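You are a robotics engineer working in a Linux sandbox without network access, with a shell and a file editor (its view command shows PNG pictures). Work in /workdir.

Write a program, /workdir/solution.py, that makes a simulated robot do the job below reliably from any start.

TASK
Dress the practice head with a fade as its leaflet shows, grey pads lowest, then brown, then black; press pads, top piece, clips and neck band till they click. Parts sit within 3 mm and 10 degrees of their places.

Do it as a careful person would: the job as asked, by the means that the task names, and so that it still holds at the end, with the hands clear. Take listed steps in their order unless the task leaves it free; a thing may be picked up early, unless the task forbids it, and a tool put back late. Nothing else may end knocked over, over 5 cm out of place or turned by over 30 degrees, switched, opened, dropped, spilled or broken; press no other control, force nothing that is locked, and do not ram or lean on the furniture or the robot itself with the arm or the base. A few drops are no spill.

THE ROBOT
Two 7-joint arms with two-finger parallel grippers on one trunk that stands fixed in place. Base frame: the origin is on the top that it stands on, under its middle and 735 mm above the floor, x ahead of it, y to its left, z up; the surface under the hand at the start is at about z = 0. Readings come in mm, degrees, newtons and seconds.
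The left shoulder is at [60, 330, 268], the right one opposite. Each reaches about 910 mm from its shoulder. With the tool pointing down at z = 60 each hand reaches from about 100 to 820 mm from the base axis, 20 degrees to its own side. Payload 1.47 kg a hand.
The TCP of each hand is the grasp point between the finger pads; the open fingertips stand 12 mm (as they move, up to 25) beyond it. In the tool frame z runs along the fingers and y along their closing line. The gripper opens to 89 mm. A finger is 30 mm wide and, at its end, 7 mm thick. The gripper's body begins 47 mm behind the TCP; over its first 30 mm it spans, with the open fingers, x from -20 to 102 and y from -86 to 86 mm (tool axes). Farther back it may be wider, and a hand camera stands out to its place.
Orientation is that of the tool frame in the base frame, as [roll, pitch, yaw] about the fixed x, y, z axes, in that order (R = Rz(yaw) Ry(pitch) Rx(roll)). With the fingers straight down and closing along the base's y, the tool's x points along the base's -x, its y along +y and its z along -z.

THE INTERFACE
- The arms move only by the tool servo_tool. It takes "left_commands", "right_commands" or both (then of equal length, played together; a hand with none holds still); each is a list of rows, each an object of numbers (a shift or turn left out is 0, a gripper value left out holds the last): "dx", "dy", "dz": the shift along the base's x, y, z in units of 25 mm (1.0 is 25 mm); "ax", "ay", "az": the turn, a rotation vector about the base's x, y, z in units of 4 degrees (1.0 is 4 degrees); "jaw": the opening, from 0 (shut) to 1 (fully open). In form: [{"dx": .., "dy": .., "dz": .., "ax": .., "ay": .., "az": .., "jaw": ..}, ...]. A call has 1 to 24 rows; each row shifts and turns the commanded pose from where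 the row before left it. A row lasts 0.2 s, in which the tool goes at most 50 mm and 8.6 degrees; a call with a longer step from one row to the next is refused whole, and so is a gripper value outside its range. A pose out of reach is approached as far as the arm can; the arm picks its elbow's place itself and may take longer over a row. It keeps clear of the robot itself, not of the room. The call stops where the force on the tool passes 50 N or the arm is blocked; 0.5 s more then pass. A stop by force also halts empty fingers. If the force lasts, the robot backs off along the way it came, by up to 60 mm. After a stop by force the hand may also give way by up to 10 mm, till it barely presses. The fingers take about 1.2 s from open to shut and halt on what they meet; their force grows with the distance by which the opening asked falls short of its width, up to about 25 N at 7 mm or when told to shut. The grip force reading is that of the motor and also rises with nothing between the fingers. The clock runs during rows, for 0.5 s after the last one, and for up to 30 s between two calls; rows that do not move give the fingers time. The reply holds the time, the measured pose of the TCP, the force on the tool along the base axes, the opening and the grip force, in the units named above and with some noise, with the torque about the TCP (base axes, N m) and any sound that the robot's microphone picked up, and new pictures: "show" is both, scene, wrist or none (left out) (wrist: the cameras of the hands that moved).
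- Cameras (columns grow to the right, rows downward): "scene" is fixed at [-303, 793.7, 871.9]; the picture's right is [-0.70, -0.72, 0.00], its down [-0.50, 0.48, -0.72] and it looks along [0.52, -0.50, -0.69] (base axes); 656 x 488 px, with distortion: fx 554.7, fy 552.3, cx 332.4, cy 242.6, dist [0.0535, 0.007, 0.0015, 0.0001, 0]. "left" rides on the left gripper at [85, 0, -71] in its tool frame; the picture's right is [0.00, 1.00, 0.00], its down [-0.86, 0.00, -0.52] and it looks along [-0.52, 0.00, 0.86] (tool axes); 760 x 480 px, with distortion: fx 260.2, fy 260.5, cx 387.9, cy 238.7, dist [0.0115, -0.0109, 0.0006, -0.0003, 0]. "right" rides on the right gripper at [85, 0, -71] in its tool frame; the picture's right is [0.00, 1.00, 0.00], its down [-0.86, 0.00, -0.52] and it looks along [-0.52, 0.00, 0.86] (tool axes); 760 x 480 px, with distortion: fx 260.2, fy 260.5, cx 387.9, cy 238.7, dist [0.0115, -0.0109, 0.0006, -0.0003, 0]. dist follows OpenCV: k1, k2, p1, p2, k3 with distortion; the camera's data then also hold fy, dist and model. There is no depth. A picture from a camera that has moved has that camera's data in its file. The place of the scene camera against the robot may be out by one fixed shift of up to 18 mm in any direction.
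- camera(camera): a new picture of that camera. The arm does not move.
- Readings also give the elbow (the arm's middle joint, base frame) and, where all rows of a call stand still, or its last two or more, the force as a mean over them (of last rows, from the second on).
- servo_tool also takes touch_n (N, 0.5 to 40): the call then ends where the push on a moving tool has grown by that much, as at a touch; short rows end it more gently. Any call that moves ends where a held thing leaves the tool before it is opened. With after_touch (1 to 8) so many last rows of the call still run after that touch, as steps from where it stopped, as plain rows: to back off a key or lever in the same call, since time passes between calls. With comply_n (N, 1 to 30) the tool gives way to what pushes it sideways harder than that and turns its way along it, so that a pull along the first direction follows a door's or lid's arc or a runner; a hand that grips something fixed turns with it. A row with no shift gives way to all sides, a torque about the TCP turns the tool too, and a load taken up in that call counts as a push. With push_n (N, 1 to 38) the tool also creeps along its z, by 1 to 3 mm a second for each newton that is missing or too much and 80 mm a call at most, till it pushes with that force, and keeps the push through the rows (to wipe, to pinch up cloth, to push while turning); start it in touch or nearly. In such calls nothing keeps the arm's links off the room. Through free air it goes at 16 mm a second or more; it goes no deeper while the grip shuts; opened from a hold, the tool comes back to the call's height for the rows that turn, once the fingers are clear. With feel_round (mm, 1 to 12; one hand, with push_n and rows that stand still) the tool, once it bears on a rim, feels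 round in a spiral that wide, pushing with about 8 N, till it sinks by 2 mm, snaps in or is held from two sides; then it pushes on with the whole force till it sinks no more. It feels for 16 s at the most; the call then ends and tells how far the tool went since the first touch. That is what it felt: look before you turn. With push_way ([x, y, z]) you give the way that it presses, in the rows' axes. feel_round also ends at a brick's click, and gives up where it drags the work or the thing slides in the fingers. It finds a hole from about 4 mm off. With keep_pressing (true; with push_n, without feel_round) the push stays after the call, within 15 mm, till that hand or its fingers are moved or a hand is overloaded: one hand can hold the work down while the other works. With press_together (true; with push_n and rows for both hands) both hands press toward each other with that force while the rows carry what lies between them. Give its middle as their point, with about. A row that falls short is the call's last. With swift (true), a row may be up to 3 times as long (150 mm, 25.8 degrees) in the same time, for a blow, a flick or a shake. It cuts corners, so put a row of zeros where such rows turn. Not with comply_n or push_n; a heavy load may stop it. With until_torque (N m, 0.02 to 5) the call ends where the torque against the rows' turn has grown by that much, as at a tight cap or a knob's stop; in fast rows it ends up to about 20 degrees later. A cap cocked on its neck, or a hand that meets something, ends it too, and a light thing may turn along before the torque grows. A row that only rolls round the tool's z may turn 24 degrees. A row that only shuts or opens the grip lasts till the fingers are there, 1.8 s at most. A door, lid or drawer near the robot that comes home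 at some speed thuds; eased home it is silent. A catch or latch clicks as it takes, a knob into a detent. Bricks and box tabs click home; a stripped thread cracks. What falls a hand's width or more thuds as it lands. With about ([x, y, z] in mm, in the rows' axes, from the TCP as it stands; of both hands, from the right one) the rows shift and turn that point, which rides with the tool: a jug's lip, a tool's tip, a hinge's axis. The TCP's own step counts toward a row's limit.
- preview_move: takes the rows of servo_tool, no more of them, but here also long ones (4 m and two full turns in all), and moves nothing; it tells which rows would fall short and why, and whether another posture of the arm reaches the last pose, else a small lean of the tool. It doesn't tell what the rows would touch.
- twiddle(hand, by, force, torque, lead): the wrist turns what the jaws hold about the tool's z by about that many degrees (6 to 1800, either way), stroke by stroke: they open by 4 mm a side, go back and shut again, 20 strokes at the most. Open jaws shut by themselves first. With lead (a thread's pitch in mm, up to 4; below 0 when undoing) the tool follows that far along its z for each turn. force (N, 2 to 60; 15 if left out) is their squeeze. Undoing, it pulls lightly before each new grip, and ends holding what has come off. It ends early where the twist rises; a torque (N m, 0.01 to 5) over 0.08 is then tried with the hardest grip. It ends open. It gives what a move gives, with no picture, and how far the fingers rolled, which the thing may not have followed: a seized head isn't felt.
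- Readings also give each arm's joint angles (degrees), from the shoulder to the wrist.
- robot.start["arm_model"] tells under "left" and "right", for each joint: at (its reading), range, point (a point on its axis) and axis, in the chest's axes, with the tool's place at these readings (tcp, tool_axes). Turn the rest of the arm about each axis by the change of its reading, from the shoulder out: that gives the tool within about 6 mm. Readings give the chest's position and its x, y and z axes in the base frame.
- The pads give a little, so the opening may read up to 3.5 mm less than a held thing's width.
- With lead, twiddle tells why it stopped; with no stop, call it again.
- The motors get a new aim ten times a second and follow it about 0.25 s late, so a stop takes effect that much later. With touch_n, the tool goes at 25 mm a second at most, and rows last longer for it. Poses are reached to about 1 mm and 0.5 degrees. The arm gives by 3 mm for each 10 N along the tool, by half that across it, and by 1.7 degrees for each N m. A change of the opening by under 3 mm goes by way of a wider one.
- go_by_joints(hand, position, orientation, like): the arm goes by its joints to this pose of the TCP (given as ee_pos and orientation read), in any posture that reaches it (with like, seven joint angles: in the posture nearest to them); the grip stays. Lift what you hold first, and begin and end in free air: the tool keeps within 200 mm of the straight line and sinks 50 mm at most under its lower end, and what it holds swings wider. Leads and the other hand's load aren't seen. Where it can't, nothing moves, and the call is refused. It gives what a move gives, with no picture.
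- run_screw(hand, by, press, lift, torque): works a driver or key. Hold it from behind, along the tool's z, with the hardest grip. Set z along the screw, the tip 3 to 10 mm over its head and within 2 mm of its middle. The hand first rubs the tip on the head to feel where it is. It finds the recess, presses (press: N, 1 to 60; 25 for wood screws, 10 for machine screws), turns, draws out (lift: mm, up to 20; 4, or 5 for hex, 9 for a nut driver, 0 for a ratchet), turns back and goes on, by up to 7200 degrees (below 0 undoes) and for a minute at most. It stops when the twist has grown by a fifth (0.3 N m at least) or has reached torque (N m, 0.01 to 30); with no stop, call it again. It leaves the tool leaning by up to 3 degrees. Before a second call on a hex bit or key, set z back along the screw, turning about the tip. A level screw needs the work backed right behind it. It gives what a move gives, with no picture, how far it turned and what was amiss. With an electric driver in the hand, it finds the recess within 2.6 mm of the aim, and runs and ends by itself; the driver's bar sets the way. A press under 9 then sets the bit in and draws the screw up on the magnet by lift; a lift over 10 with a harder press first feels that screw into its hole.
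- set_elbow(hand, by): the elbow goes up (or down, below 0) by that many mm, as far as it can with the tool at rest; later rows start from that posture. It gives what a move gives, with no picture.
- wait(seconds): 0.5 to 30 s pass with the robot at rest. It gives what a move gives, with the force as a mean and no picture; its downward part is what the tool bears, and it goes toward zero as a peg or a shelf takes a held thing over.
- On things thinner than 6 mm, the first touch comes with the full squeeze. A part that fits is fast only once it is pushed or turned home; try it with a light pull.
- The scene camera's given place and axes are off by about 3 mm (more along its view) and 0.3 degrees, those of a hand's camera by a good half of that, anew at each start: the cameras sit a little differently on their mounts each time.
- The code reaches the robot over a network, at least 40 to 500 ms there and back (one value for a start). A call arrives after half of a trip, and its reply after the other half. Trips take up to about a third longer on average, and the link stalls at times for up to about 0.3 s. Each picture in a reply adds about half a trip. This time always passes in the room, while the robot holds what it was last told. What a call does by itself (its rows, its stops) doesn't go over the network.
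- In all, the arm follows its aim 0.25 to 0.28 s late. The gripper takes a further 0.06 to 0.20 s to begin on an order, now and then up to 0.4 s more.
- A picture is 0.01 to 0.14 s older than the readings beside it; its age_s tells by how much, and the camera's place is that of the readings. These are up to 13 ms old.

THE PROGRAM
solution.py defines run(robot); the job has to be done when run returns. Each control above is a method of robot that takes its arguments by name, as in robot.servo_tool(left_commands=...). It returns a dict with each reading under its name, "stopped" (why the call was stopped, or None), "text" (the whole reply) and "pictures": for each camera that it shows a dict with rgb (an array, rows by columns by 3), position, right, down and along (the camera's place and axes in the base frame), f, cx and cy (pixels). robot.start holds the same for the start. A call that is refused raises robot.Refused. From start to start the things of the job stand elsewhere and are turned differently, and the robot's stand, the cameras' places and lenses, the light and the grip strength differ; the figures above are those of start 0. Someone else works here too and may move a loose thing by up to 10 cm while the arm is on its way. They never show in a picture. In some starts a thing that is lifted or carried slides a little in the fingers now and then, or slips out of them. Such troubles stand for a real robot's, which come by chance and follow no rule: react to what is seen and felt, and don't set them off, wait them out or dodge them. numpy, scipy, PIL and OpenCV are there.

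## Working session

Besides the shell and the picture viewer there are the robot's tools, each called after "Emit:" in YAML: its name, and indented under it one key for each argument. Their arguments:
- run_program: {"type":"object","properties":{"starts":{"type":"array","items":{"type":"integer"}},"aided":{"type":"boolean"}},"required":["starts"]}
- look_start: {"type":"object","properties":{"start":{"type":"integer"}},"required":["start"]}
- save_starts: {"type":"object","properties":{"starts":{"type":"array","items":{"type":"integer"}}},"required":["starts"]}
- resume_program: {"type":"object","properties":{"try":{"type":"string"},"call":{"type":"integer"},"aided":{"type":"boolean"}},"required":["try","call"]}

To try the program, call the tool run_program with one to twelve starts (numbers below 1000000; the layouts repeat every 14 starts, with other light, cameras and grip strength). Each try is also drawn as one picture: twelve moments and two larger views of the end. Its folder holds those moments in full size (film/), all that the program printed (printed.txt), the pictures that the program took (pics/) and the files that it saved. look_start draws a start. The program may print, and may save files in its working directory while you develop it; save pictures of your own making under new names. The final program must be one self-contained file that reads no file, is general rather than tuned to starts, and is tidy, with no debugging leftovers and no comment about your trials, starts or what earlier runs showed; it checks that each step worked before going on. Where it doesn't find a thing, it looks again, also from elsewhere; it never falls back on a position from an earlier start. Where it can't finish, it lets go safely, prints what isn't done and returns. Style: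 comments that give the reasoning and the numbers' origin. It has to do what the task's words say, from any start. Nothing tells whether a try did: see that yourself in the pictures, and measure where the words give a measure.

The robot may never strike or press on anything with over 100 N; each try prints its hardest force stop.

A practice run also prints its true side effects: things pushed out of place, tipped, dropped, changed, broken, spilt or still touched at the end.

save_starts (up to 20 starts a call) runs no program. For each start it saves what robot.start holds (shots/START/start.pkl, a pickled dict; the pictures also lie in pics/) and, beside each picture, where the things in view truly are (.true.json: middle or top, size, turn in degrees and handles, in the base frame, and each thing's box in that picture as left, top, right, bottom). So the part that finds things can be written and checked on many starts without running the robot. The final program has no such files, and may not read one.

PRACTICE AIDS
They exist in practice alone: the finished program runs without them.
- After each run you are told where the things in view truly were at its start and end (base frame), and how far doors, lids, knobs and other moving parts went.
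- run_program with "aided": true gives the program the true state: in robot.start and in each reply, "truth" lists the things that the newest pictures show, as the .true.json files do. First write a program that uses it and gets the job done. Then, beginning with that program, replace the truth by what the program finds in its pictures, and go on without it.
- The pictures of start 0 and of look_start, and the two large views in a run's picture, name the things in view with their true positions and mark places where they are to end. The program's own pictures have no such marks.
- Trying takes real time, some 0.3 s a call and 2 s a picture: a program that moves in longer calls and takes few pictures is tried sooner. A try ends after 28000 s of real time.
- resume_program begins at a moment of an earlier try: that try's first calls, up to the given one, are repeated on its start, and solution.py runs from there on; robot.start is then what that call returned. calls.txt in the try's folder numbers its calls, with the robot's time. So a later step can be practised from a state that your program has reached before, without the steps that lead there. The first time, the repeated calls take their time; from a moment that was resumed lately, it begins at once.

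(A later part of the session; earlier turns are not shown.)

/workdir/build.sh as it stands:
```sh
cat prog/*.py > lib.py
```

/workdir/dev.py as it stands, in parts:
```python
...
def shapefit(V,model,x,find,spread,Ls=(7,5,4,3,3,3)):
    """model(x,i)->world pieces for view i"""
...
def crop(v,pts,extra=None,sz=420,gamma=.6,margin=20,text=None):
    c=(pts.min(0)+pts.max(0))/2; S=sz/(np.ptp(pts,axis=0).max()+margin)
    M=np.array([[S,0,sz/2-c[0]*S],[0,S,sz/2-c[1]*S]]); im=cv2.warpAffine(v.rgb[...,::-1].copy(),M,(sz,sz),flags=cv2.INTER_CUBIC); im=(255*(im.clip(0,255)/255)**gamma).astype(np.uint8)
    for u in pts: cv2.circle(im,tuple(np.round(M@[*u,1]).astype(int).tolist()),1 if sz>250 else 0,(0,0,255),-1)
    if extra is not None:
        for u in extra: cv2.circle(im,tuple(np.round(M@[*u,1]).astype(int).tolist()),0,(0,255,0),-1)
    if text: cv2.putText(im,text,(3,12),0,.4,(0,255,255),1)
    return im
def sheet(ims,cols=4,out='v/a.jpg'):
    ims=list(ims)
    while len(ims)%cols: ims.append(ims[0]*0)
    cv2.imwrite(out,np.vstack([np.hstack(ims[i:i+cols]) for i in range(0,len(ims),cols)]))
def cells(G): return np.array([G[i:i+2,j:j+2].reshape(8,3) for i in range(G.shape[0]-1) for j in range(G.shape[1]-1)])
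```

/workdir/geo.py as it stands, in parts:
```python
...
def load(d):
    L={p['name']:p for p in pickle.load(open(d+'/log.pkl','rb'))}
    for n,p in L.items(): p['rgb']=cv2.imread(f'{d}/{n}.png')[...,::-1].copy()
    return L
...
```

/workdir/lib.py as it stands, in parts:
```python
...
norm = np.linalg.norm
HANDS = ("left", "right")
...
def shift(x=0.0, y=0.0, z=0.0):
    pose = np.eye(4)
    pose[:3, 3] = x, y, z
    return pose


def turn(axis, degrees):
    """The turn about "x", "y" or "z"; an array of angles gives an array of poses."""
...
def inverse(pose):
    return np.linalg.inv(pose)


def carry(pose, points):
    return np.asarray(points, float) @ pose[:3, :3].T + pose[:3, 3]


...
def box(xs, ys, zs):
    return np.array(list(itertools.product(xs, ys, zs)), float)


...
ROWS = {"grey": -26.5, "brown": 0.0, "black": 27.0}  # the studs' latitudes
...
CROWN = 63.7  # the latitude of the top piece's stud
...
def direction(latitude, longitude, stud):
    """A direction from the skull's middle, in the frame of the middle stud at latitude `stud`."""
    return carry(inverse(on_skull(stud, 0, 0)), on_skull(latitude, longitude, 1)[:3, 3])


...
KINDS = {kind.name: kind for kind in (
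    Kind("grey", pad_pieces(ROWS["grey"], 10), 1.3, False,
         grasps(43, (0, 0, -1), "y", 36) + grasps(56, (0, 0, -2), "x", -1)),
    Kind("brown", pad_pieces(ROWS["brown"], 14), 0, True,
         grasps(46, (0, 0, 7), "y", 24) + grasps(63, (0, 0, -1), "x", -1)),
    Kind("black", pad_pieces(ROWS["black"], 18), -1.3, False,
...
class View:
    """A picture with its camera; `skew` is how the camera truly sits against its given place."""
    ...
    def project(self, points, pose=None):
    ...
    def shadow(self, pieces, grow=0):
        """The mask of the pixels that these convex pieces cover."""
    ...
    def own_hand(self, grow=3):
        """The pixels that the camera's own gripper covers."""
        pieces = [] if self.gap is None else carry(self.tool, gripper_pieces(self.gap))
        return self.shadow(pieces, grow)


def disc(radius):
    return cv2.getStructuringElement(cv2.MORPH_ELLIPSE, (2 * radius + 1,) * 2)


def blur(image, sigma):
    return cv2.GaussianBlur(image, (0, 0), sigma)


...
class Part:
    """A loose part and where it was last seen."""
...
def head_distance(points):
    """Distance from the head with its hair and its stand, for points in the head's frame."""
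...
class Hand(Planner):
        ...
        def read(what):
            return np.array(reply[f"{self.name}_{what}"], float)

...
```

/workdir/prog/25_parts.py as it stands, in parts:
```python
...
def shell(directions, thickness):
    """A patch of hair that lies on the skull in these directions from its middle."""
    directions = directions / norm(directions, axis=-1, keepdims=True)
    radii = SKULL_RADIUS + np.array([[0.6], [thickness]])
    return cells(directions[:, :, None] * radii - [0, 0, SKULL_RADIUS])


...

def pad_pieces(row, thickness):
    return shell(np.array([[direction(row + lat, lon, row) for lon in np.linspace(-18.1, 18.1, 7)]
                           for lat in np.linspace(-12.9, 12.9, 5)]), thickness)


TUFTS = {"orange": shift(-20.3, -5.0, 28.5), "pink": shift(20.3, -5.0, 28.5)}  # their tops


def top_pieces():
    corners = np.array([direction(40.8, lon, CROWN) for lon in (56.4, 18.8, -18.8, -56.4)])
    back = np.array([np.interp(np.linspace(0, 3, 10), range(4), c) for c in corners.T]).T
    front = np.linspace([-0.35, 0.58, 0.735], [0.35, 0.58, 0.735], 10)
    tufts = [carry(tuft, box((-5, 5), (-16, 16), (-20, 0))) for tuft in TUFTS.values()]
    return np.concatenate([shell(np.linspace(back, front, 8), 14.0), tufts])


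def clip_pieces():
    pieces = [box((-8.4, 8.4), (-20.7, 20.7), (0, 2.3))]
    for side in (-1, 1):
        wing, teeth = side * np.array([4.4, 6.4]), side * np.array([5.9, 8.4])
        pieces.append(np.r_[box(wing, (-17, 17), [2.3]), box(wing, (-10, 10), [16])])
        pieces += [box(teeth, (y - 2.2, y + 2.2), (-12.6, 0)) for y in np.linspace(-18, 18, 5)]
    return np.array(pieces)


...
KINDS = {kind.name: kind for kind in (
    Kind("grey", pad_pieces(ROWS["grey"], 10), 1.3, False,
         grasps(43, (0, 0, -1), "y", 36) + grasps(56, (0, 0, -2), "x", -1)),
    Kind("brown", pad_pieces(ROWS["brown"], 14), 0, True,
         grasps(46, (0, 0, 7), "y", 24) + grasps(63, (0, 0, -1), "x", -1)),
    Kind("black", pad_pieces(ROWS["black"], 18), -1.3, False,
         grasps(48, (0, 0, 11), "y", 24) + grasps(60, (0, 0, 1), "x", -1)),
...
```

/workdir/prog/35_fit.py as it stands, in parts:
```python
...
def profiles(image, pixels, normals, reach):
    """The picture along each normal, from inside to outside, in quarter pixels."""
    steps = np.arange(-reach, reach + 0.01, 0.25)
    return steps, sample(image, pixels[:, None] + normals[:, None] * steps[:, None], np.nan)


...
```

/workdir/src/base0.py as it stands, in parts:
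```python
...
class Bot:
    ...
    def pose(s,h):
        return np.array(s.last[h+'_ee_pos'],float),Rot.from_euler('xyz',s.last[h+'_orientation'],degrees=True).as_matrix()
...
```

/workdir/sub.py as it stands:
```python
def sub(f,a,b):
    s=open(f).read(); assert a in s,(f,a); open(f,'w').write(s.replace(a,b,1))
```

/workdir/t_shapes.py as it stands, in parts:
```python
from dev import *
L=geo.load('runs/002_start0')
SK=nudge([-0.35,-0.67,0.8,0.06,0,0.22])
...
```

```bash
cd /workdir && grep -v '^ down\|^ back' runs/009_start0/printed.txt | sed 's/stopped in row [0-9]* ([a-z]* hand): //; s/; the commanded.*//; s/  */ /g; s/the left tool went since the first touch/went/' | head -120
```

```text
left 4 [374.3 144.9 0.1 -0. -0. -0.2] [-0.23, -0.8, 1.02, 0.01, 0.01, 0.07] 0.9303135888501742
right 3 [375.2 145. 0.7 -0. 0. 0.1] [-1.02, 0.66, -2.88, 0.09, -0.0, -0.01] 0.8729166666666667
leaflet [ 504. -138. 0. 0. 0. 0.]
== 00grey left lean -36 score -46 [ 75.4 18.8 -22.8 117.5 14.7 81.3 7.8]
 shut aim=[-0. -0. 0.] p=[-0.7 -0.7 1. -0. -0. 0. ] F=[-0.2 -0.7 4. ] gap=43.1 
REFUSED [ 7.5 -13.4 51.6 139.9 77.6 14.1 -73.3] [ -28.3 -30.4 90.6 151.3 110.5 -18.9 -114.8]
REFUSED [ -27.8 -28. 90.4 152.3 105.7 -20.7 -110.5] [ -64.2 -47.3 129.5 162.7 143.3 -51.9 -156.4]
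REFUSED [ -46.9 -35.7 110.9 158.1 121.8 -37.6 -130.8] [ -64.2 -47.3 129.5 162.7 143.3 -51.9 -156.4]
REFUSED [ -46.9 -35.7 110.9 158.1 121.8 -37.6 -130.8] [ -64.2 -47.3 129.5 162.7 143.3 -51.9 -156.4]
 near aim=[ 0. 0. 12.] p=[-0. 0.5 12.7 0.1 -0.1 0.1] F=[-0.8 -0.6 0.5] gap=43.1 
 touch aim=[0. 0. 8.9] p=[-0.5 0. 8.9 0.1 -0. 0.2] F=[ 0.1 -0.6 0.8] gap=43.1 TOUCH
 step aim=[0. 0. 7.7] p=[-0.4 -0.5 8.7 0. -0.2 0.1] F=[ 0.9 -2.4 2.5] gap=43.1 
 step aim=[0. 0. 6.5] p=[-0.6 -1.2 7.9 -0. -0. 0. ] F=[-1.8 -3.1 5.2] gap=43.1 
 step aim=[0. 0. 5.3] p=[-0.7 -1.4 7.6 -0. -0. 0. ] F=[-2.6 -2.4 4.9] gap=43.1 
 step aim=[-0. 0. 4.1] p=[-1.1 -1.8 6.9 -0.1 -0.2 0. ] F=[-2.5 -3.1 8.9] gap=43.1 
 step aim=[-0. 0. 2.9] p=[-1.6 -2.1 3.2 -0. 0.1 -0.1] F=[-4. -4.3 2.4] gap=43.1 
 step aim=[-0. 0. 1.7] p=[-1.9 -2.2 2.2 -0.1 -0. -0.1] F=[-3. -5.4 3. ] gap=43.1 heard: snap
 open aim=[-0. 0. 1.7] p=[-1.9 -2.3 2.2 -0.1 -0. -0. ] F=[-1. 0.4 0.4] gap=52.0 
 truth [-0.5 -0.8 2.2] -106.0 61
== 01grey left lean 0 score -12 [ -88.6 28.1 124.9 153. 148.3 -49.7 -108.1]
 shut aim=[ 0. -0. 0.] p=[ 0.1 -0.1 0.4 0. -0. -0.1] F=[-0.5 0.6 -0. ] gap=42.9 
 near aim=[ 0. 0. 12.] p=[-0.4 -0.2 12. -0.1 0.1 -0.2] F=[-0.2 -0. -0.3] gap=42.9 
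 touch aim=[-0. 0. 8.2] p=[-0.2 -0.4 8.2 -0.1 0.1 -0.2] F=[ 0.2 -0.4 2.4] gap=42.9 TOUCH
 step aim=[-0. 0. 7.] p=[ 0.1 -0.7 7.5 -0.2 0. -0.1] F=[-0.1 -3. 3.8] gap=42.9 
 step aim=[0. 0. 5.8] p=[-0.1 -0.9 7.2 -0.3 0.1 -0.2] F=[-1.1 -2.6 4.8] gap=42.9 
 step aim=[0. 0. 4.6] p=[-0.1 -1.8 4.7 -0.4 0.1 -0.2] F=[-1. -4.7 2.8] gap=42.9 
 step aim=[-0. 0. 3.4] p=[-0.2 -1.8 3.6 -0.5 0.1 -0.2] F=[-1.2 -6.3 2.9] gap=42.9 
 step aim=[-0. 0. 2.2] p=[-0.4 -2.2 1.6 -0.1 0.2 -0.2] F=[ 0.1 -6. 0. ] gap=42.9 heard: snap
 open aim=[-0. 0. 2.2] p=[-0.4 -2.3 1.5 -0.1 0.1 -0.2] F=[-0.6 -0.2 -0.5] gap=51.6 
 truth [ 0.1 -1.1 2.6] -90.0 49
== 02grey left lean 0 score -15 [-45.8 54.1 -19.3 56.1 17.5 72.9 145.1]
 shut aim=[0. 0. 0.] p=[ 0.2 -0.4 0.3 0.1 0.1 -0.2] F=[-0.1 -0. 0.8] gap=42.8 
 near aim=[ 0. -0. 12.] p=[-0.4 -0. 12.1 0. 0.1 -0.3] F=[-0.2 0.2 0.1] gap=42.8 
 touch aim=[ 0. -0. 7.9] p=[-0.4 0.5 7.9 -0. 0.1 -0.2] F=[-0.4 -0.8 1.3] gap=42.8 TOUCH
 step aim=[ 0. -0. 6.7] p=[-0. 0.3 7.8 0. 0. -0.2] F=[-0.9 -0.2 3.9] gap=42.8 
 step aim=[ 0. -0. 5.5] p=[-0.1 -0.1 7.9 0. -0.1 -0.2] F=[ 0.2 -0.7 5.9] gap=42.8 
 step aim=[ 0. -0. 4.3] p=[ 0.8 -1.3 6.1 -0.2 0. -0.3] F=[-0.3 -3.7 5.1] gap=42.8 
 step aim=[ 0. -0. 3.1] p=[ 0.4 -1.8 3.6 -0.2 0.1 -0.4] F=[ 0.5 -5.5 1.5] gap=42.8 
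 step aim=[ 0. -0. 1.9] p=[ 0.4 -1.7 2.3 -0.2 -0.1 -0.4] F=[ 0.8 -4.4 1.8] gap=42.8 
 step aim=[ 0. -0. 0.7] p=[ 0.8 -2.2 1.2 -0.1 0.1 -0.4] F=[ 1.9 -6.8 3.9] gap=42.8 heard: snap
 open aim=[ 0. -0. 0.7] p=[ 0.8 -2.3 1.2 -0. 0.2 -0.3] F=[-0.5 0.5 -0.5] gap=51.6 
 truth [ 0.6 -0.6 2.1] -74.0 61
== 03brown left lean 0 score -4 [101.6 -25.3 -66.6 144.9 -30.7 50.1 33. ]
 shut aim=[0. 0. 0.] p=[ 0.1 -0.3 0.1 -0.2 0.1 -0.1] F=[-0.2 0.1 0. ] gap=46.8 
REFUSED [ 42.6 -22.3 -15.5 144.8 55.9 -4.3 -4.3] [ -8.8 -23.5 29.7 144. 142.4 -57.5 -42. ]
REFUSED [ 42.6 -22.3 -15.5 144.8 55.9 -4.3 -4.3] [ 16.9 -22.9 7.1 144.4 99.1 -30.9 -23.2]
 near aim=[-0. -0. 12.] p=[ 0.2 -0.7 12.9 -0. -0.1 -0. ] F=[-0.9 0.2 -0.1] gap=46.8 
 touch aim=[-0. -0. 0.9] p=[ 0.5 -0.3 0.9 -0.1 -0.2 -0. ] F=[ 1.5 -0.4 -2.1] gap=46.8 heard: snap | TOUCH
 open aim=[-0. -0. 0.9] p=[-0.6 -0.4 1.9 -0.1 -0.1 -0.1] F=[0.2 0. 0.2] gap=54.4 
 truth [0.1 0.4 4.6] -106.0 43
== 04brown left lean 24 score -19 [ -45.1 8.1 -18.2 128.5 36. 49.5 -114.4]
 shut aim=[-0. -0. 0.] p=[-0.1 -0.3 -0.3 0.1 -0.2 0. ] F=[-0.5 -0.5 -0.3] gap=46.6 
REFUSED [-20.2 -12.3 -15.8 132.7 87.9 -2.6 -93.7] [ 5.9 -33.1 -14. 136.6 144.5 -55.6 -77.3]
REFUSED [-20.2 -12.3 -15.8 132.7 87.9 -2.6 -93.7] [ -7.2 -22.7 -14.9 134.7 116.2 -29.1 -85.5]
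 near aim=[-0. -0. 12.] p=[ 0. -0.6 12.3 0. -0.1 0.1] F=[ 1.1 -0.4 -0.7] gap=46.6 
 touch aim=[-0. 0. 2.2] p=[ 0.2 -0.6 2.2 0. -0.1 0.1] F=[-0.3 0.7 1.4] gap=46.6 TOUCH
 step aim=[-0. -0. 1.] p=[ 0.4 -0.6 1.9 -0.2 -0. -0. ] F=[-1.5 0.8 3.1] gap=46.6 
 step aim=[-0. 0. -0.2] p=[ 0.4 -0.6 1.8 -0.2 -0. -0. ] F=[-2.3 -0.2 5.9] gap=46.6 
 step aim=[ 0. 0. -1.4] p=[ 0.4 -0.6 1.7 -0.2 -0. -0. ] F=[-1.6 0.4 8.5] gap=46.6 
 step aim=[-0. 0. -2.6] p=[ 0.4 -0.6 1.7 -0.3 -0.2 0. ] F=[-0.7 -0.8 11. ] gap=46.6 
 feel aim=[-0.2 0.1 1.8] p=[-0.2 0.1 1.8 -0.9 0.2 -0.3] F=[ 0.4 -0. 2.4] gap=46.6 went: [0.9, 0.2, 0.5] | it sank and bears again, or is held from two sides
 open aim=[-0.2 0.1 1.8] p=[-0.3 0. 1.1 -0.9 0.2 -0.2] F=[ 0.6 0.7 -0.3] gap=54.5 heard: snap
 truth [-0. 0.8 4.4] 89.0 22
no way for 05brown
== 06black left lean 0 score -6 [-57.7 30.2 92.9 133.4 143.6 -55.2 -15. ]
POSTURE [-37.5 2.5 52.9 121.3 138.8 -54.3 -34.2] [-49.7 2.5 65.1 121.7 138.8 -54.3 -34.4]
 shut aim=[-0. 0. 0.] p=[ 0.2 -0.6 0.3 -0. -0.1 -0.1] F=[ 0.8 -1.2 3.4] gap=48.5 
REFUSED [-57.1 30.7 92.6 133.1 143.1 -55.6 -14.5] [-48.1 3.8 66. 131.3 61.8 11.1 47.2]
REFUSED [-51.9 17.1 78.4 131.6 103.8 -22.1 15.1] [-48.1 3.8 66. 131.3 61.8 11.1 47.2]
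 near aim=[ 0. -0. 12.] p=[ 1.2 -0.2 11.9 -0.1 0.1 0.1] F=[-0.6 -0.2 0.1] gap=48.5 
 touch aim=[0. 0. 5.6] p=[ 0.1 1.1 5.6 0.5 0.1 -0. ] F=[ 0.5 3.1 -1.7] gap=48.5 TOUCH
 step aim=[-0. -0. 4.4] p=[ 0.2 1.2 5.6 0.7 0.2 -0. ] F=[-1.7 3.9 -0.9] gap=48.5 
 step aim=[0. 0. 3.2] p=[ 0.3 1.2 4.7 0.5 0.2 -0. ] F=[-1.4 3.1 -0. ] gap=48.5 
 step aim=[0. 0. 2.] p=[ 0.4 1.6 3.5 0.5 0.1 -0. ] F=[-0.9 1.8 0.1] gap=48.5 
 step aim=[0. 0. 0.8] p=[ 0.2 1.5 3.1 0.7 0.1 -0. ] F=[0.4 3.8 0.3] gap=48.5 
 step aim=[-0. 0. -0.4] p=[ 0.1 1.2 2.2 0.8 0.1 -0. ] F=[-0. 5.6 2.7] gap=48.5 
 step aim=[-0. 0. -1.6] p=[ 0.2 1.3 2.2 0.8 0.1 -0. ] F=[-1.3 4.9 1.5] gap=48.5 
 feel aim=[-0.1 1.7 1. ] p=[-0.1 1.7 1. -0.2 -0.3 -0. ] F=[-0.3 0.9 0.8] gap=48.5 went: [0.9, -0.4, -1.2] | heard: snap | it sank and bears again, or is held from two sides
 open aim=[-0.1 1.7 1. ] p=[-0.1 1.8 1. -0.2 -0.3 -0. ] F=[0.3 0.9 0.4] gap=57.2 
 truth [-0.7 2.4 7.2] -106.0 35
== 07black left lean 0 score -11 [-57.7 32.6 137.2 157.3 153.5 -51.9 -23.3]
 shut aim=[0. 0. 0.] p=[-0.2 -0.2 0.3 -0.1 -0. 0. ] F=[-0.7 -0.7 -0.2] gap=48.7 
REFUSED [-53.2 35.2 134.8 157.5 150.8 -53.6 -18.9] [-54.1 -20.8 65.3 127.6 73. 42.2 39.8]
REFUSED [-51.4 8.2 98. 142.2 111.4 -6.8 10.1] [-54.1 -20.8 65.3 127.6 73. 42.2 39.8]
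 near aim=[-0. 0. 12.] p=[ 0.6 -0.4 12.2 -0. -0.1 0.1] F=[ 0. -0.9 -0.9] gap=48.7 
 touch aim=[-0. 0. 5.6] p=[ 0.2 1.5 5.6 0.6 -0.2 0.2] F=[ 0.6 5.1 -1.7] gap=48.7 TOUCH
 step aim=[-0. 0. 4.4] p=[ 0.1 1.5 5.1 0.7 -0.3 0.1] F=[1. 3.8 1. ] gap=48.7 
 step aim=[-0. 0. 3.2] p=[ 0.2 1.3 3.9 0.8 -0.2 0.3] F=[-0. 5.8 1.2] gap=48.7 
 step aim=[-0. 0. 2.] p=[-0.1 1.5 2.8 0.8 -0.3 0.1] F=[1.2 5.7 0.8] gap=48.7 
 step aim=[-0. 0. 0.8] p=[-0. 1.6 2.7 0.7 -0.2 0.3] F=[-0.5 6.4 1.4] gap=48.7 
 step aim=[ 0. 0. -0.4] p=[ 0.4 2. 1.4 0.3 -0.1 0.2] F=[-0.6 6.5 2.9] gap=48.7 heard: snap
 open aim=[ 0. 0. -0.4] p=[ 0.4 2. 1.2 0.1 -0.1 0.3] F=[-0.1 -0.7 -1.4] gap=57.4 
 truth [-0.2 3.3 7.5] -90.0 5
== 08black right lean -24 score -30 [115.2 -38.5 -38.3 161.2 150. -30.3 6.5]
 shut aim=[-0. -0. 0.] p=[ 0.8 0.9 0.9 0.2 0. -0. ] F=[-0.1 -0.2 -0.3] gap=48.1 
REFUSED [101.6 -38.3 -39.4 148.6 135.7 -9.1 7.4] [ 67.4 -2.3 -40.7 125.3 65.9 64.5 64.8]
 near aim=[-0. 0. 12.] p=[-1.2 -0.3 12.2 -0.1 0.2 0.2] F=[-0.3 0.4 -1. ] gap=48.1 
 touch aim=[-0. 0. 7.4] p=[-0.2 0.7 7.4 -0. 0.2 0.1] F=[ 1.4 -0.1 0.9] gap=48.1 TOUCH
 step aim=[-0. -0. 6.2] p=[-0.1 0.8 7. 0.1 0.2 0.1] F=[1.1 1.1 1.9] gap=48.1 
 step aim=[-0. -0. 5.] p=[ 0.1 1.3 6.6 0.2 0.2 -0. ] F=[2.3 2.3 2.4] gap=48.1 
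 step aim=[-0. -0. 3.8] p=[ 0.2 1.3 6.5 0.2 0.2 -0. ] F=[1.7 1.2 3. ] gap=48.1 
 step aim=[-0. -0. 2.6] p=[ 0.5 1.6 5.8 0.2 0.2 -0. ] F=[2. 2.3 4.7] gap=48.1 
 step aim=[-0. -0. 1.4] p=[ 0.9 1.8 2.4 0.3 0.1 -0.1] F=[2.8 2.8 1.7] gap=48.1 
 step aim=[-0. -0. 0.2] p=[ 1.4 2.3 0.9 0.3 0.2 -0.1] F=[1.6 3.4 0.9] gap=48.1 heard: snap
 open aim=[-0. -0. 0.2] p=[ 1.5 2.3 0.8 0.4 0.2 -0.1] F=[-0.2 0.1 -0.4] gap=57.1 
 truth [-0.1 1.9 5.9] -73.0 35
== 09top left lean 12 score -13 [ 121. -19.4 -92.8 130.4 132.1 -44.1 -105.3]
 shut aim=[ 0. -0. 0.] p=[-0.2 -0.2 -0.9 -0.1 0.1 0.1] F=[-0.7 0.7 -0.2] gap=50.0 
REFUSED [ 86.6 -17.2 -59.4 132.5 95.9 -20.8 -89.1] [ 79.2 -0.4 -46.3 112.6 73.8 18.3 -66.2]
 near aim=[-0. 0. 12.] p=[ 1.2 0.4 12.3 -0. 0. -0. ] F=[-0.2 0.5 -0.5] gap=50.0 
 touch aim=[0. 0. 7.3] p=[-0.1 0.3 7.3 0.3 0. -0. ] F=[-0.1 -0. 1.1] gap=50.0 TOUCH
 step aim=[0. 0. 6.1] p=[-0.4 0.6 7.2 0.5 -0.2 -0.1] F=[0.5 0.9 2.4] gap=50.0 
 step aim=[0. 0. 4.9] p=[-0.4 0.6 7.2 0.3 -0.3 0.1] F=[-0.3 0.9 5.3] gap=50.0 
 step aim=[0. 0. 3.7] p=[-0.4 0.7 7.3 0.4 -0.3 -0. ] F=[-0. 2.4 5.5] gap=50.0 
 step aim=[0. 0. 2.5] p=[-0.5 0.6 7.3 0.5 -0.3 0.1] F=[-0.4 2.6 7.6] gap=50.0 
 step aim=[0. 0. 1.3] p=[-0.4 0.9 7.2 0.5 -0.4 0.1] F=[-0.2 1.3 8.2] gap=50.0 
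 step aim=[0. 0. 0.1] p=[-0.4 1.1 7.1 0.8 -0.4 0.1] F=[-0. 1.3 10.7] gap=50.0 
 feel aim=[-0.5 4.8 0.9] p=[-0.5 4.8 0.9 -0.2 0.2 -0.1] F=[1.6 0.2 1.4] gap=50.0 went: [-0.6, -0.4, -7.3] | heard: snap | it sank and bears again, or is held from two sides
 open aim=[-0.5 4.8 0.9] p=[-0.5 4.8 0.8 -0.2 0.2 -0.1] F=[ 0.2 -0.4 -0. ] gap=60.1 
 truth [-0.3 18. 4.6] -90.0 42
```

View /workdir/runs/009_start0/film.png

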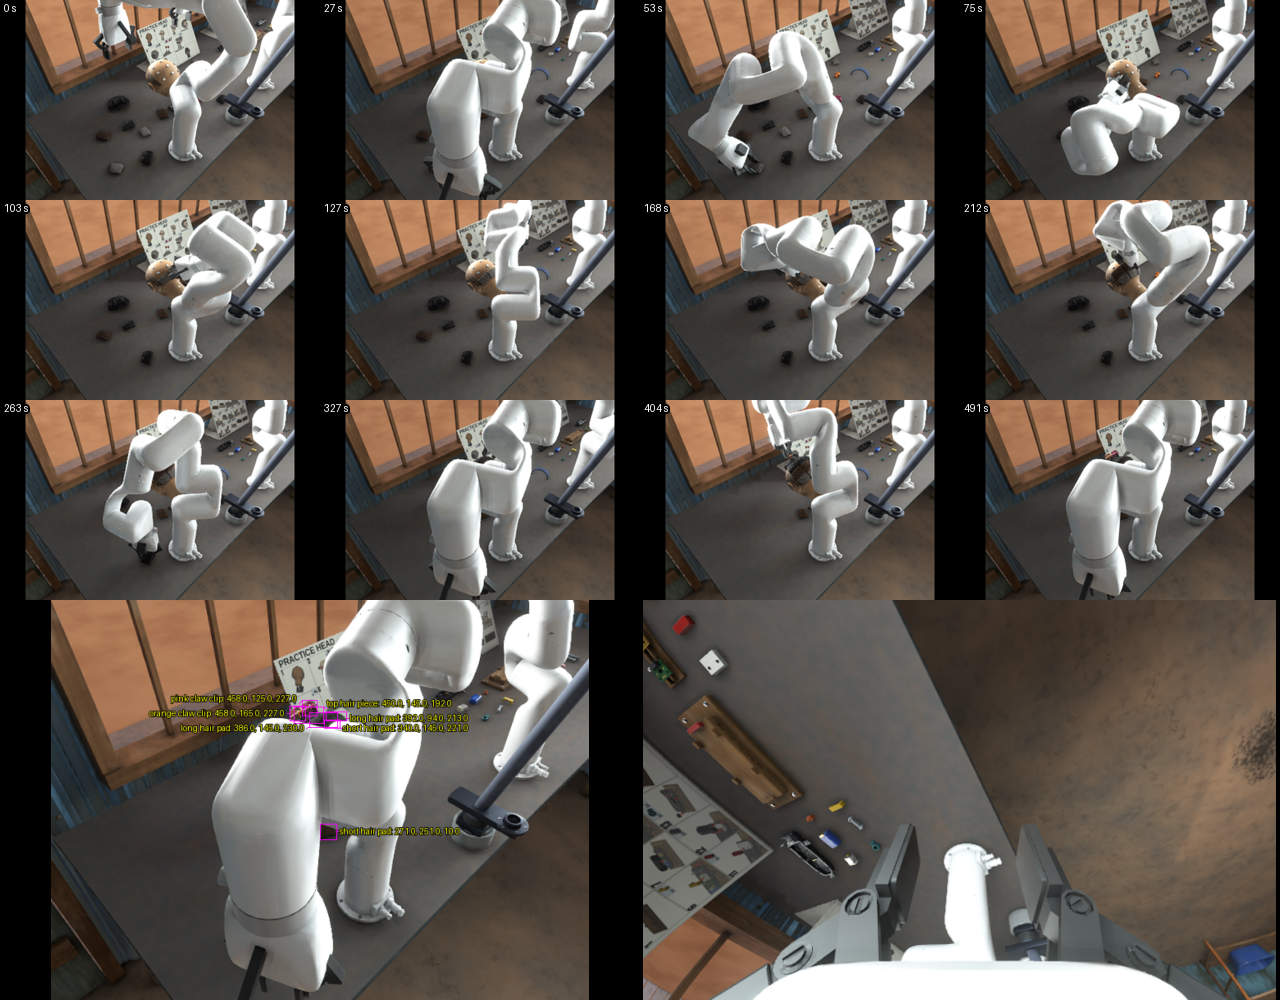

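```bash
cd /workdir && cat >> dev.py <<'E'
NAMES={'stubble pad':'grey','short hair pad':'brown','long hair pad':'black','top hair piece':'top','orange claw clip':'orange','pink claw clip':'pink','neck band':'band'}
def truth_part(t):
    k=KINDS[NAMES[t['name']]]; p=turn('z',t['yaw'])@k.lying; c=carry(p,(k.low+k.high)/2)
    return Part(k,shift(t['centre'][0]-c[0],t['centre'][1]-c[1])@p)
def mkview(P,skew=None):
    v=View(P,P['skew'] if skew is None else skew,P['gap']); v.P=P; return v
E
cat > t.py <<'E'
from dev import *
L=geo.load('runs/009_start0'); ims=[]
for n in ('01grey','03brown','07black','09top','10orange','12band'):
    for s in ('pre','held','over','after'):
        v=mkview(L[f'{n}_{s}']); im=(255*(v.rgb[...,::-1]/255)**.65).astype(np.uint8).copy()
        if s in('held','pre'):
            c,_=cv2.findContours(v.own_hand(0),cv2.RETR_LIST,cv2.CHAIN_APPROX_NONE); cv2.drawContours(im,c,-1,(0,255,0),1)
        ims.append(im[100:420,190:590])
sheet(ims)
E
python t.py
```

```text
(no output)
```

View /workdir/v/a.jpg

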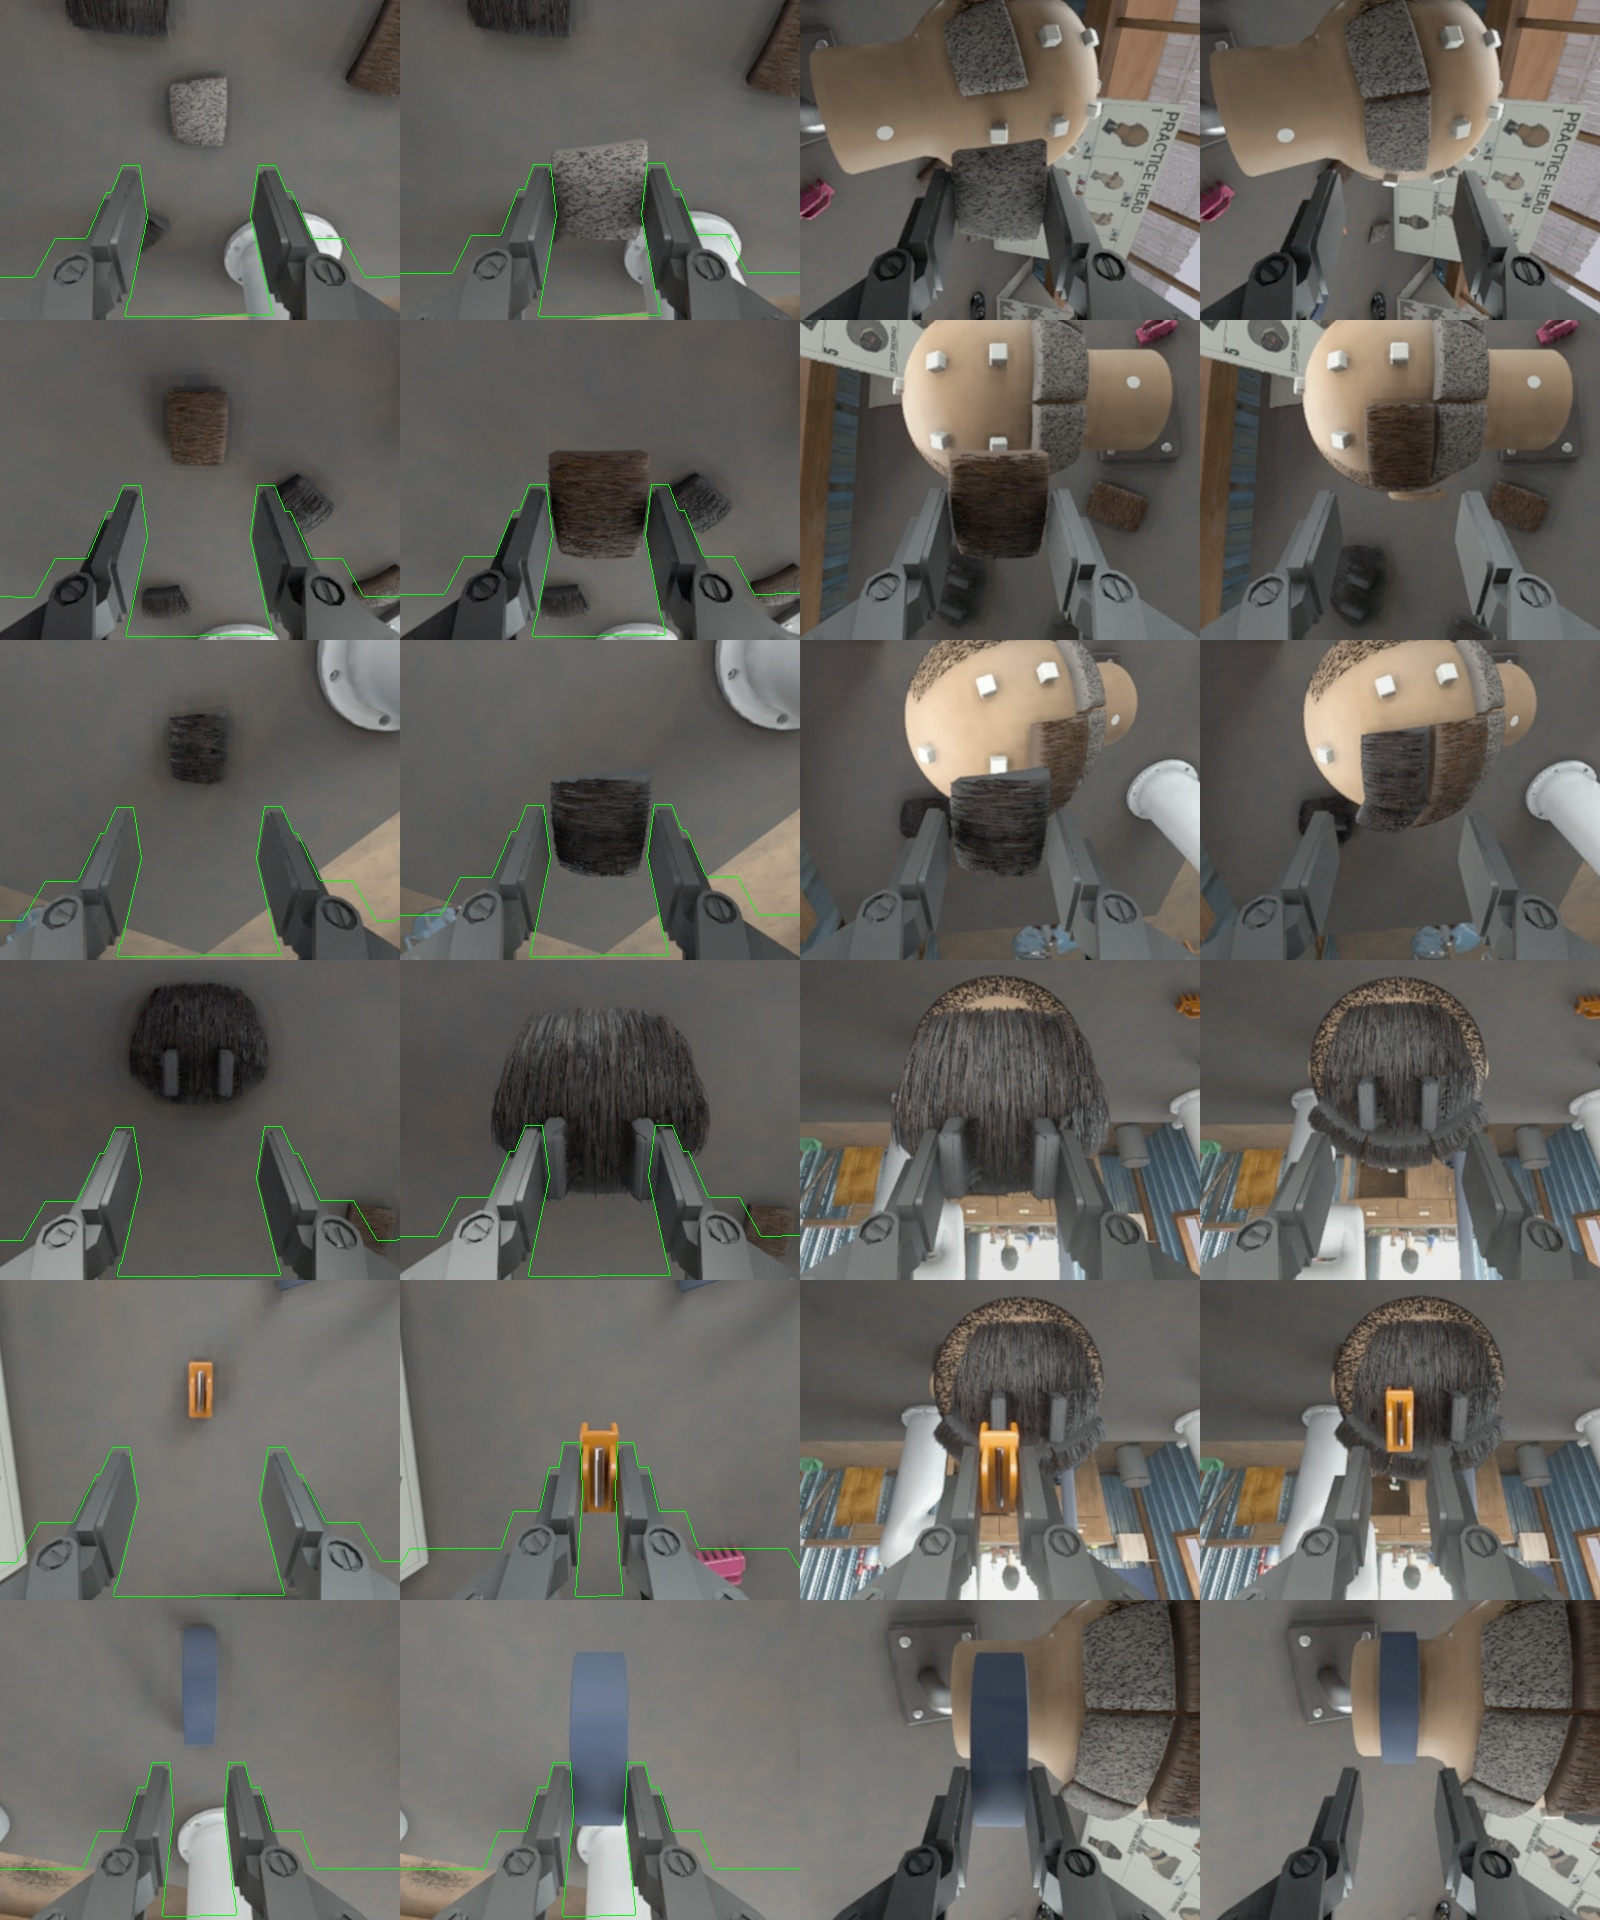

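```bash
cd /workdir && cat >> prog/35_fit.py <<'E'
E
cat > t.py <<'E'
from dev import *
L=geo.load('runs/009_start0'); L2=geo.load('runs/002_start0')
SK={h:L[[n for n in L if L[n]['hand']==h][-1]]['skew'] for h in HANDS}
def sharp(v):
    if not hasattr(v,'G'):
        l=np.log(v.rgb+12); b=blur(l,.6)-blur(l,2.5)
        v.G=np.sqrt((cv2.Sobel(b,-1,1,0,ksize=1)**2+cv2.Sobel(b,-1,0,1,ksize=1)**2).mean(2))/2
    return v.G
def find(v,uv,n,R):
    steps,g=profiles(sharp(v),uv,n,R+.5); g=gaussian_filter1d(g,1.5,axis=1,mode='nearest')
    pk=(g[:,1:-1]>=g[:,:-2])&(g[:,1:-1]>g[:,2:])&(g[:,1:-1]>np.maximum(.022,.3*g.max(1))[:,None])
    return np.where(pk.any(1),steps[1:-1][::-1][pk[:,::-1].argmax(1)],np.nan)
def padp(row,p):
    he,ha,t,ri,ins=p
    c=np.array([[direction(row+a*he,b*ha,row) for b in(-1,1)] for a in(-1,1)]); c=np.linspace(c[0],c[1],5); D=np.linspace(c[:,0],c[:,1],7,axis=1); D/=norm(D,axis=-1,keepdims=True)
    D2=D*[1-ins/32,1-ins/23,1]; D2/=norm(D2,axis=-1,keepdims=True)
    return cells(np.stack([D*(89+ri),D2*(89+t)],2)-[0,0,89])
ims=[]
for name,t0,tilt,c2 in (('grey',10,0,[247,390]),('brown',14.7,0,[373,-22]),('black',19,0,[335,421])):
    V=[mkview(L[n]) for n in L if name+'_pre' in n]+[mkview(L2[f'{name}_{i}'],SK[L2[f'{name}_{i}']['hand']]) for i in range(4)]
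    T=[]
    for v in V:
        c=c2 if 'skew' not in v.P else carry(v.tool,[0,0,110])[:2]
        T.append(min((t for t in v.P['truth'] if NAMES.get(t['name'])==name),key=lambda t:norm(np.subtract(t['centre'][:2],c))))
    keys=sorted({tuple(t['centre']) for t in T}); idx=[keys.index(tuple(t['centre'])) for t in T]
    def model(x,i):
        S=padp(ROWS[name],x[:5]); lo,hi=S.min((0,1)),S.max((0,1)); S=carry(turn('x',x[5]),S-(lo+hi)/2); S[...,2]-=S[...,2].min(); d=x[6+3*idx[i]:][:3]
        return carry(shift(*(T[i]['centre'][:2]+d[:2]))@turn('z',T[i]['yaw']+d[2]),S)
    x,O=shapefit(V,model,[13,18.1,t0,1.5,0,0]+[0]*3*len(keys),find,[1,1,2,.3,1,2]+[1,1,1]*len(keys),(4,3,2.5,2.5))
    print(np.ptp(padp(ROWS[name],x[:5]).reshape(-1,3),axis=0),T[0]['size'])
    for i,v,g,ok,q,n in [O[j] for j in (0,1,-4,-3,-1)]: ims.append(crop(v,v.project(g(model(x,i))),q[ok],340))
sheet(ims,5)
E
python t.py
```

```text
[13.61 18.77  9.22  1.48  1.44 -0.4   1.06 -0.27 -1.65 -0.11 -0.48  0.41 -0.07  0.31 -1.06] med 0.85
[59.27 44.82 14.46] [60.0, 43.0, 15.0]
[12.66 17.25 13.75  1.49 -0.54 -1.9   1.03 -1.16  0.02 -0.49 -0.05  0.26] med 0.78
[61.88 48.11 18.43] [64.0, 47.0, 20.0]
[13.88 19.22 18.46  1.62  2.38 -1.56 -0.07  1.57  0.36 -0.84  0.87  0.68  0.23 -0.48  0.13] med 0.85
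[64.53 47.93 23.84] [64.0, 49.0, 24.0]
```

View /workdir/v/a.jpg

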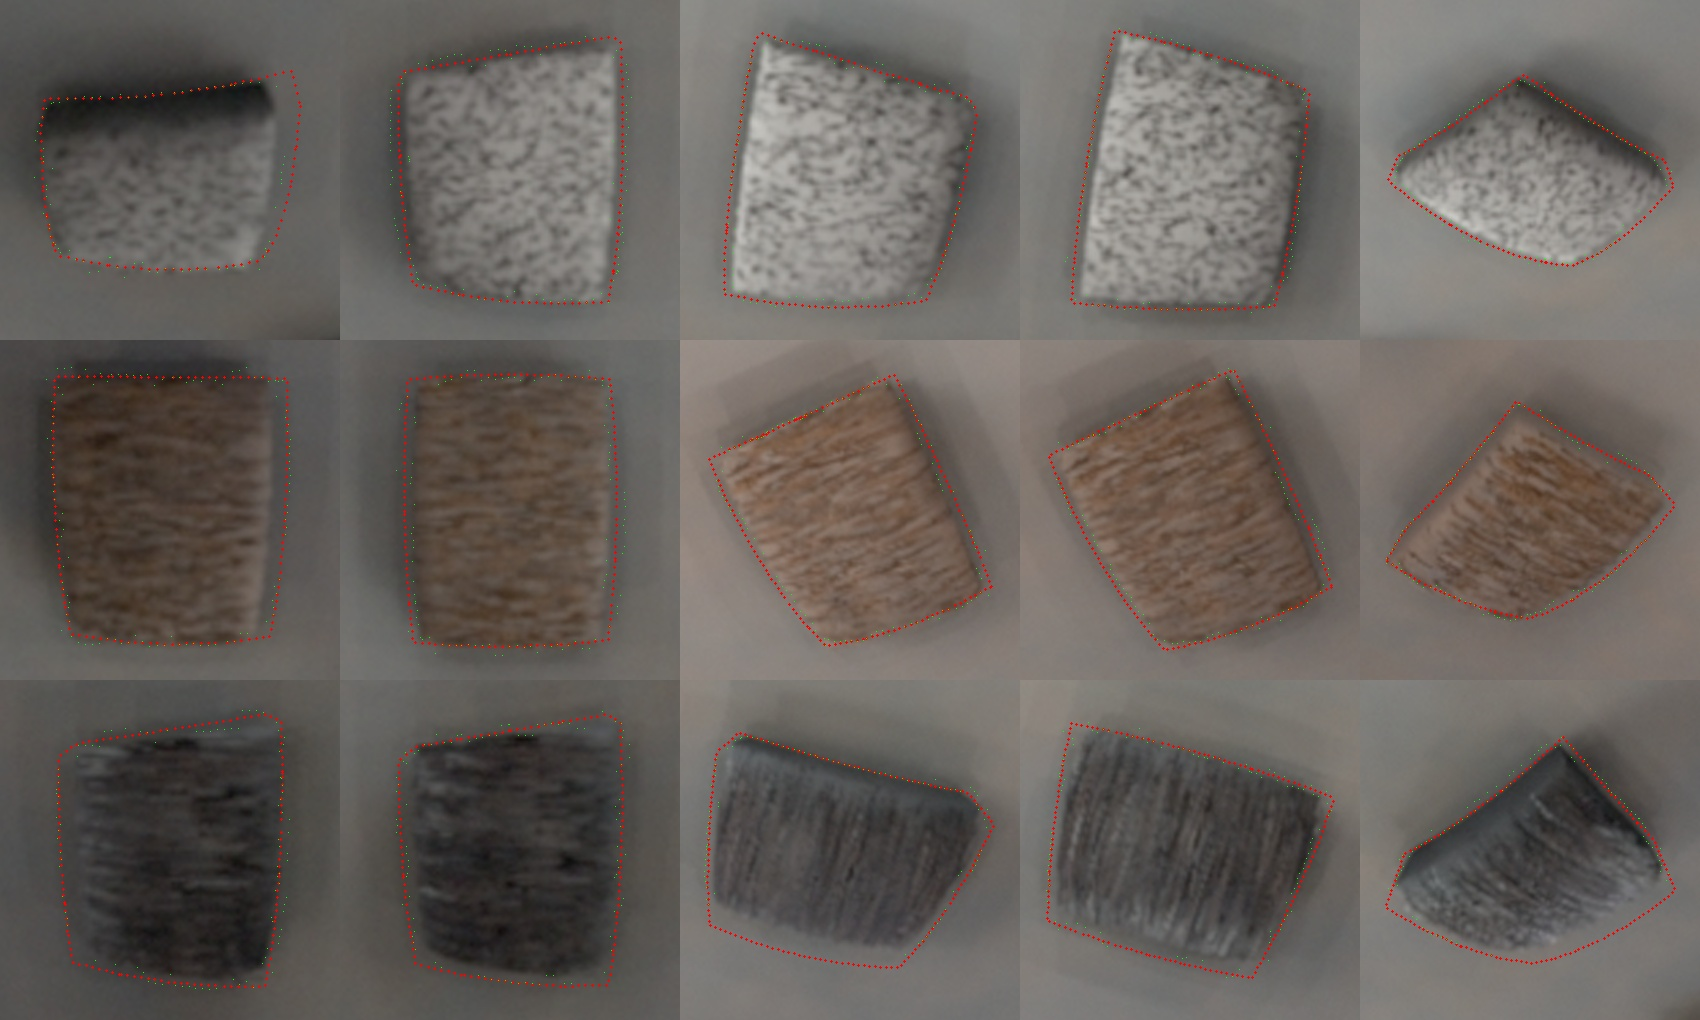

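```bash
cd /workdir && python - <<'E'
from sub import sub
s=open('prog/25_parts.py').read()
i=s.index('def pad_pieces'); j=s.index('def clip_pieces')
s=s[:i]+'''def pad_pieces(row, thickness):
    """A pad fills its cell of the studs' grid, with straight edges from corner to corner."""
    lower, upper = (np.linspace(direction(row + lat, 18.1, row), direction(row + lat, -18.1, row), 7)
                    for lat in (-13.0, 13.0))
    return shell(np.linspace(lower, upper, 5), thickness)


TUFTS = {"orange": shift(-20.3, 0, 32.7), "pink": shift(20.3, 0, 32.7)}  # the clips' places


def top_pieces():
    corners = np.array([direction(41.5, lon, CROWN) for lon in (56.4, 18.8, -18.8, -56.4)])
    back = np.array([np.interp(np.linspace(0, 3, 10), range(4), c) for c in corners.T]).T
    front = np.linspace([-0.35, 0.62, 0.70], [0.35, 0.62, 0.70], 10)
    tufts = [carry(tuft, box((-5, 5), (-16, 16), (-22, 0))) for tuft in TUFTS.values()]
    return np.concatenate([shell(np.linspace(back, front, 8), 15.0), tufts])


'''+s[j:]
s=s.replace('np.array([[0.6], [thickness]])','np.array([[1.5], [thickness]])').replace('["grey"], 10)','["grey"], 10)').replace('["brown"], 14)','["brown"], 14.6)').replace('["black"], 18)','["black"], 19)')
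open('prog/25_parts.py','w').write(s)
E
sh build.sh; cat > t.py <<'E'
from dev import *
for k in KINDS.values(): print(k.name,k.high-k.low,(k.high+k.low)/2,k.lying[2,3])
H=pickle.load(open('heads.pkl','rb')); R={}
for k in range(14):
    s=pickle.load(open(f'shots/{k}/start.pkl','rb'))
    for h in HANDS:
        v=View(s['pictures'][h],gap=88); l=np.log(v.rgb+12); m=l.mean(2); hp=abs(blur(m,.6)-blur(m,1.6))
        import json
        own=v.own_hand(8)
        for t in H[k][1]:
            if t['name'] not in NAMES: continue
            p=truth_part(t); c=p.pose[:3,3]
            ray=c+np.linspace(0.1,1,30)[:,None]*(v.place-c)
            if head_distance(carry(inverse(H[k][0]),ray)).min()<40 or norm(c-v.place)>750: continue
            u=v.project(c)
            if not(30<u[0]<730 and 30<u[1]<280): continue
            M=v.shadow(carry(p.pose,p.kind.pieces)); I=cv2.erode(M,disc(2))>0; O=(cv2.dilate(M,disc(14))>0)&(cv2.dilate(M,disc(8))==0)
            if I.sum()<5: continue
            d=np.median(l[I],0)-np.median(l[O],0); b=np.median(l[O],0)
            R.setdefault(p.kind.name,[]).append([d.mean(),d[0]-d[2],(d[0]+d[2])/2-d[1],hp[I].mean()*10,np.median(hp[O])*10,np.exp(b.mean())-12,b[0]-b[2]])
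for n,r in R.items(): print(n,len(r)); print(np.percentile(r,[2,50,98],axis=0))
E
python t.py
```

```text
grey [59.81 45.81 14.7 ] [ 0.   -1.77  2.63] 4.407876825896322
brown [64.37 48.9  19.78] [0.   0.   4.71] 5.183056211997808
black [65.11 49.94 23.67] [0.   1.96 7.14] 4.372400633919261
top [129.75 105.42  58.25] [ 0.   16.18  3.57] 19.28298467588166
orange [16.8 41.4 28.6] [0.  0.  1.7] 12.6
pink [16.8 41.4 28.6] [0.  0.  1.7] 12.6
band [104.9   25.2   56.54] [  0.     0.   -23.67] 51.943881031064834
grey 46
[[  0.06  -0.03  -0.01   0.34   0.02  54.38  -0.1 ]
 [  0.15   0.01   0.     0.47   0.03  79.77   0.04]
 [  0.22   0.04   0.02   0.66   0.05 120.13   0.18]]
brown 34
[[ -0.59   0.21   0.01   0.24   0.03  49.85  -0.09]
 [ -0.48   0.3    0.03   0.37   0.03  83.14   0.05]
 [ -0.34   0.37   0.04   0.57   0.05 128.83   0.18]]
black 58
[[ -0.89  -0.07  -0.     0.29   0.02  56.8   -0.1 ]
 [ -0.77  -0.01   0.02   0.46   0.03  84.47   0.04]
 [ -0.56   0.02   0.05   0.72   0.04 155.76   0.14]]
top 19
[[ -0.87  -0.12  -0.01   0.44   0.03  60.26  -0.1 ]
 [ -0.72  -0.04   0.01   0.59   0.04  71.63   0.01]
 [ -0.56  -0.     0.02   0.76   0.04 111.18   0.12]]
orange 13
[[ -0.74   0.41  -0.11   0.75   0.02  67.22  -0.09]
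 [ -0.21   0.97  -0.02   1.1    0.03  97.64   0.06]
 [  0.08   1.41   0.07   1.75   0.06 146.88   0.17]]
band 9
[[ -0.47  -0.49   0.04   0.09   0.03  68.51  -0.1 ]
 [ -0.06  -0.46   0.04   0.19   0.03  87.23   0.  ]
 [  0.02  -0.44   0.05   0.53   0.05 141.69   0.14]]
pink 11
[[ -0.46   0.34   0.44   0.65   0.02  69.77  -0.09]
 [ -0.08   0.42   0.65   0.89   0.03  88.29   0.06]
 [  0.25   0.51   0.71   1.38   0.05 143.46   0.14]]
```

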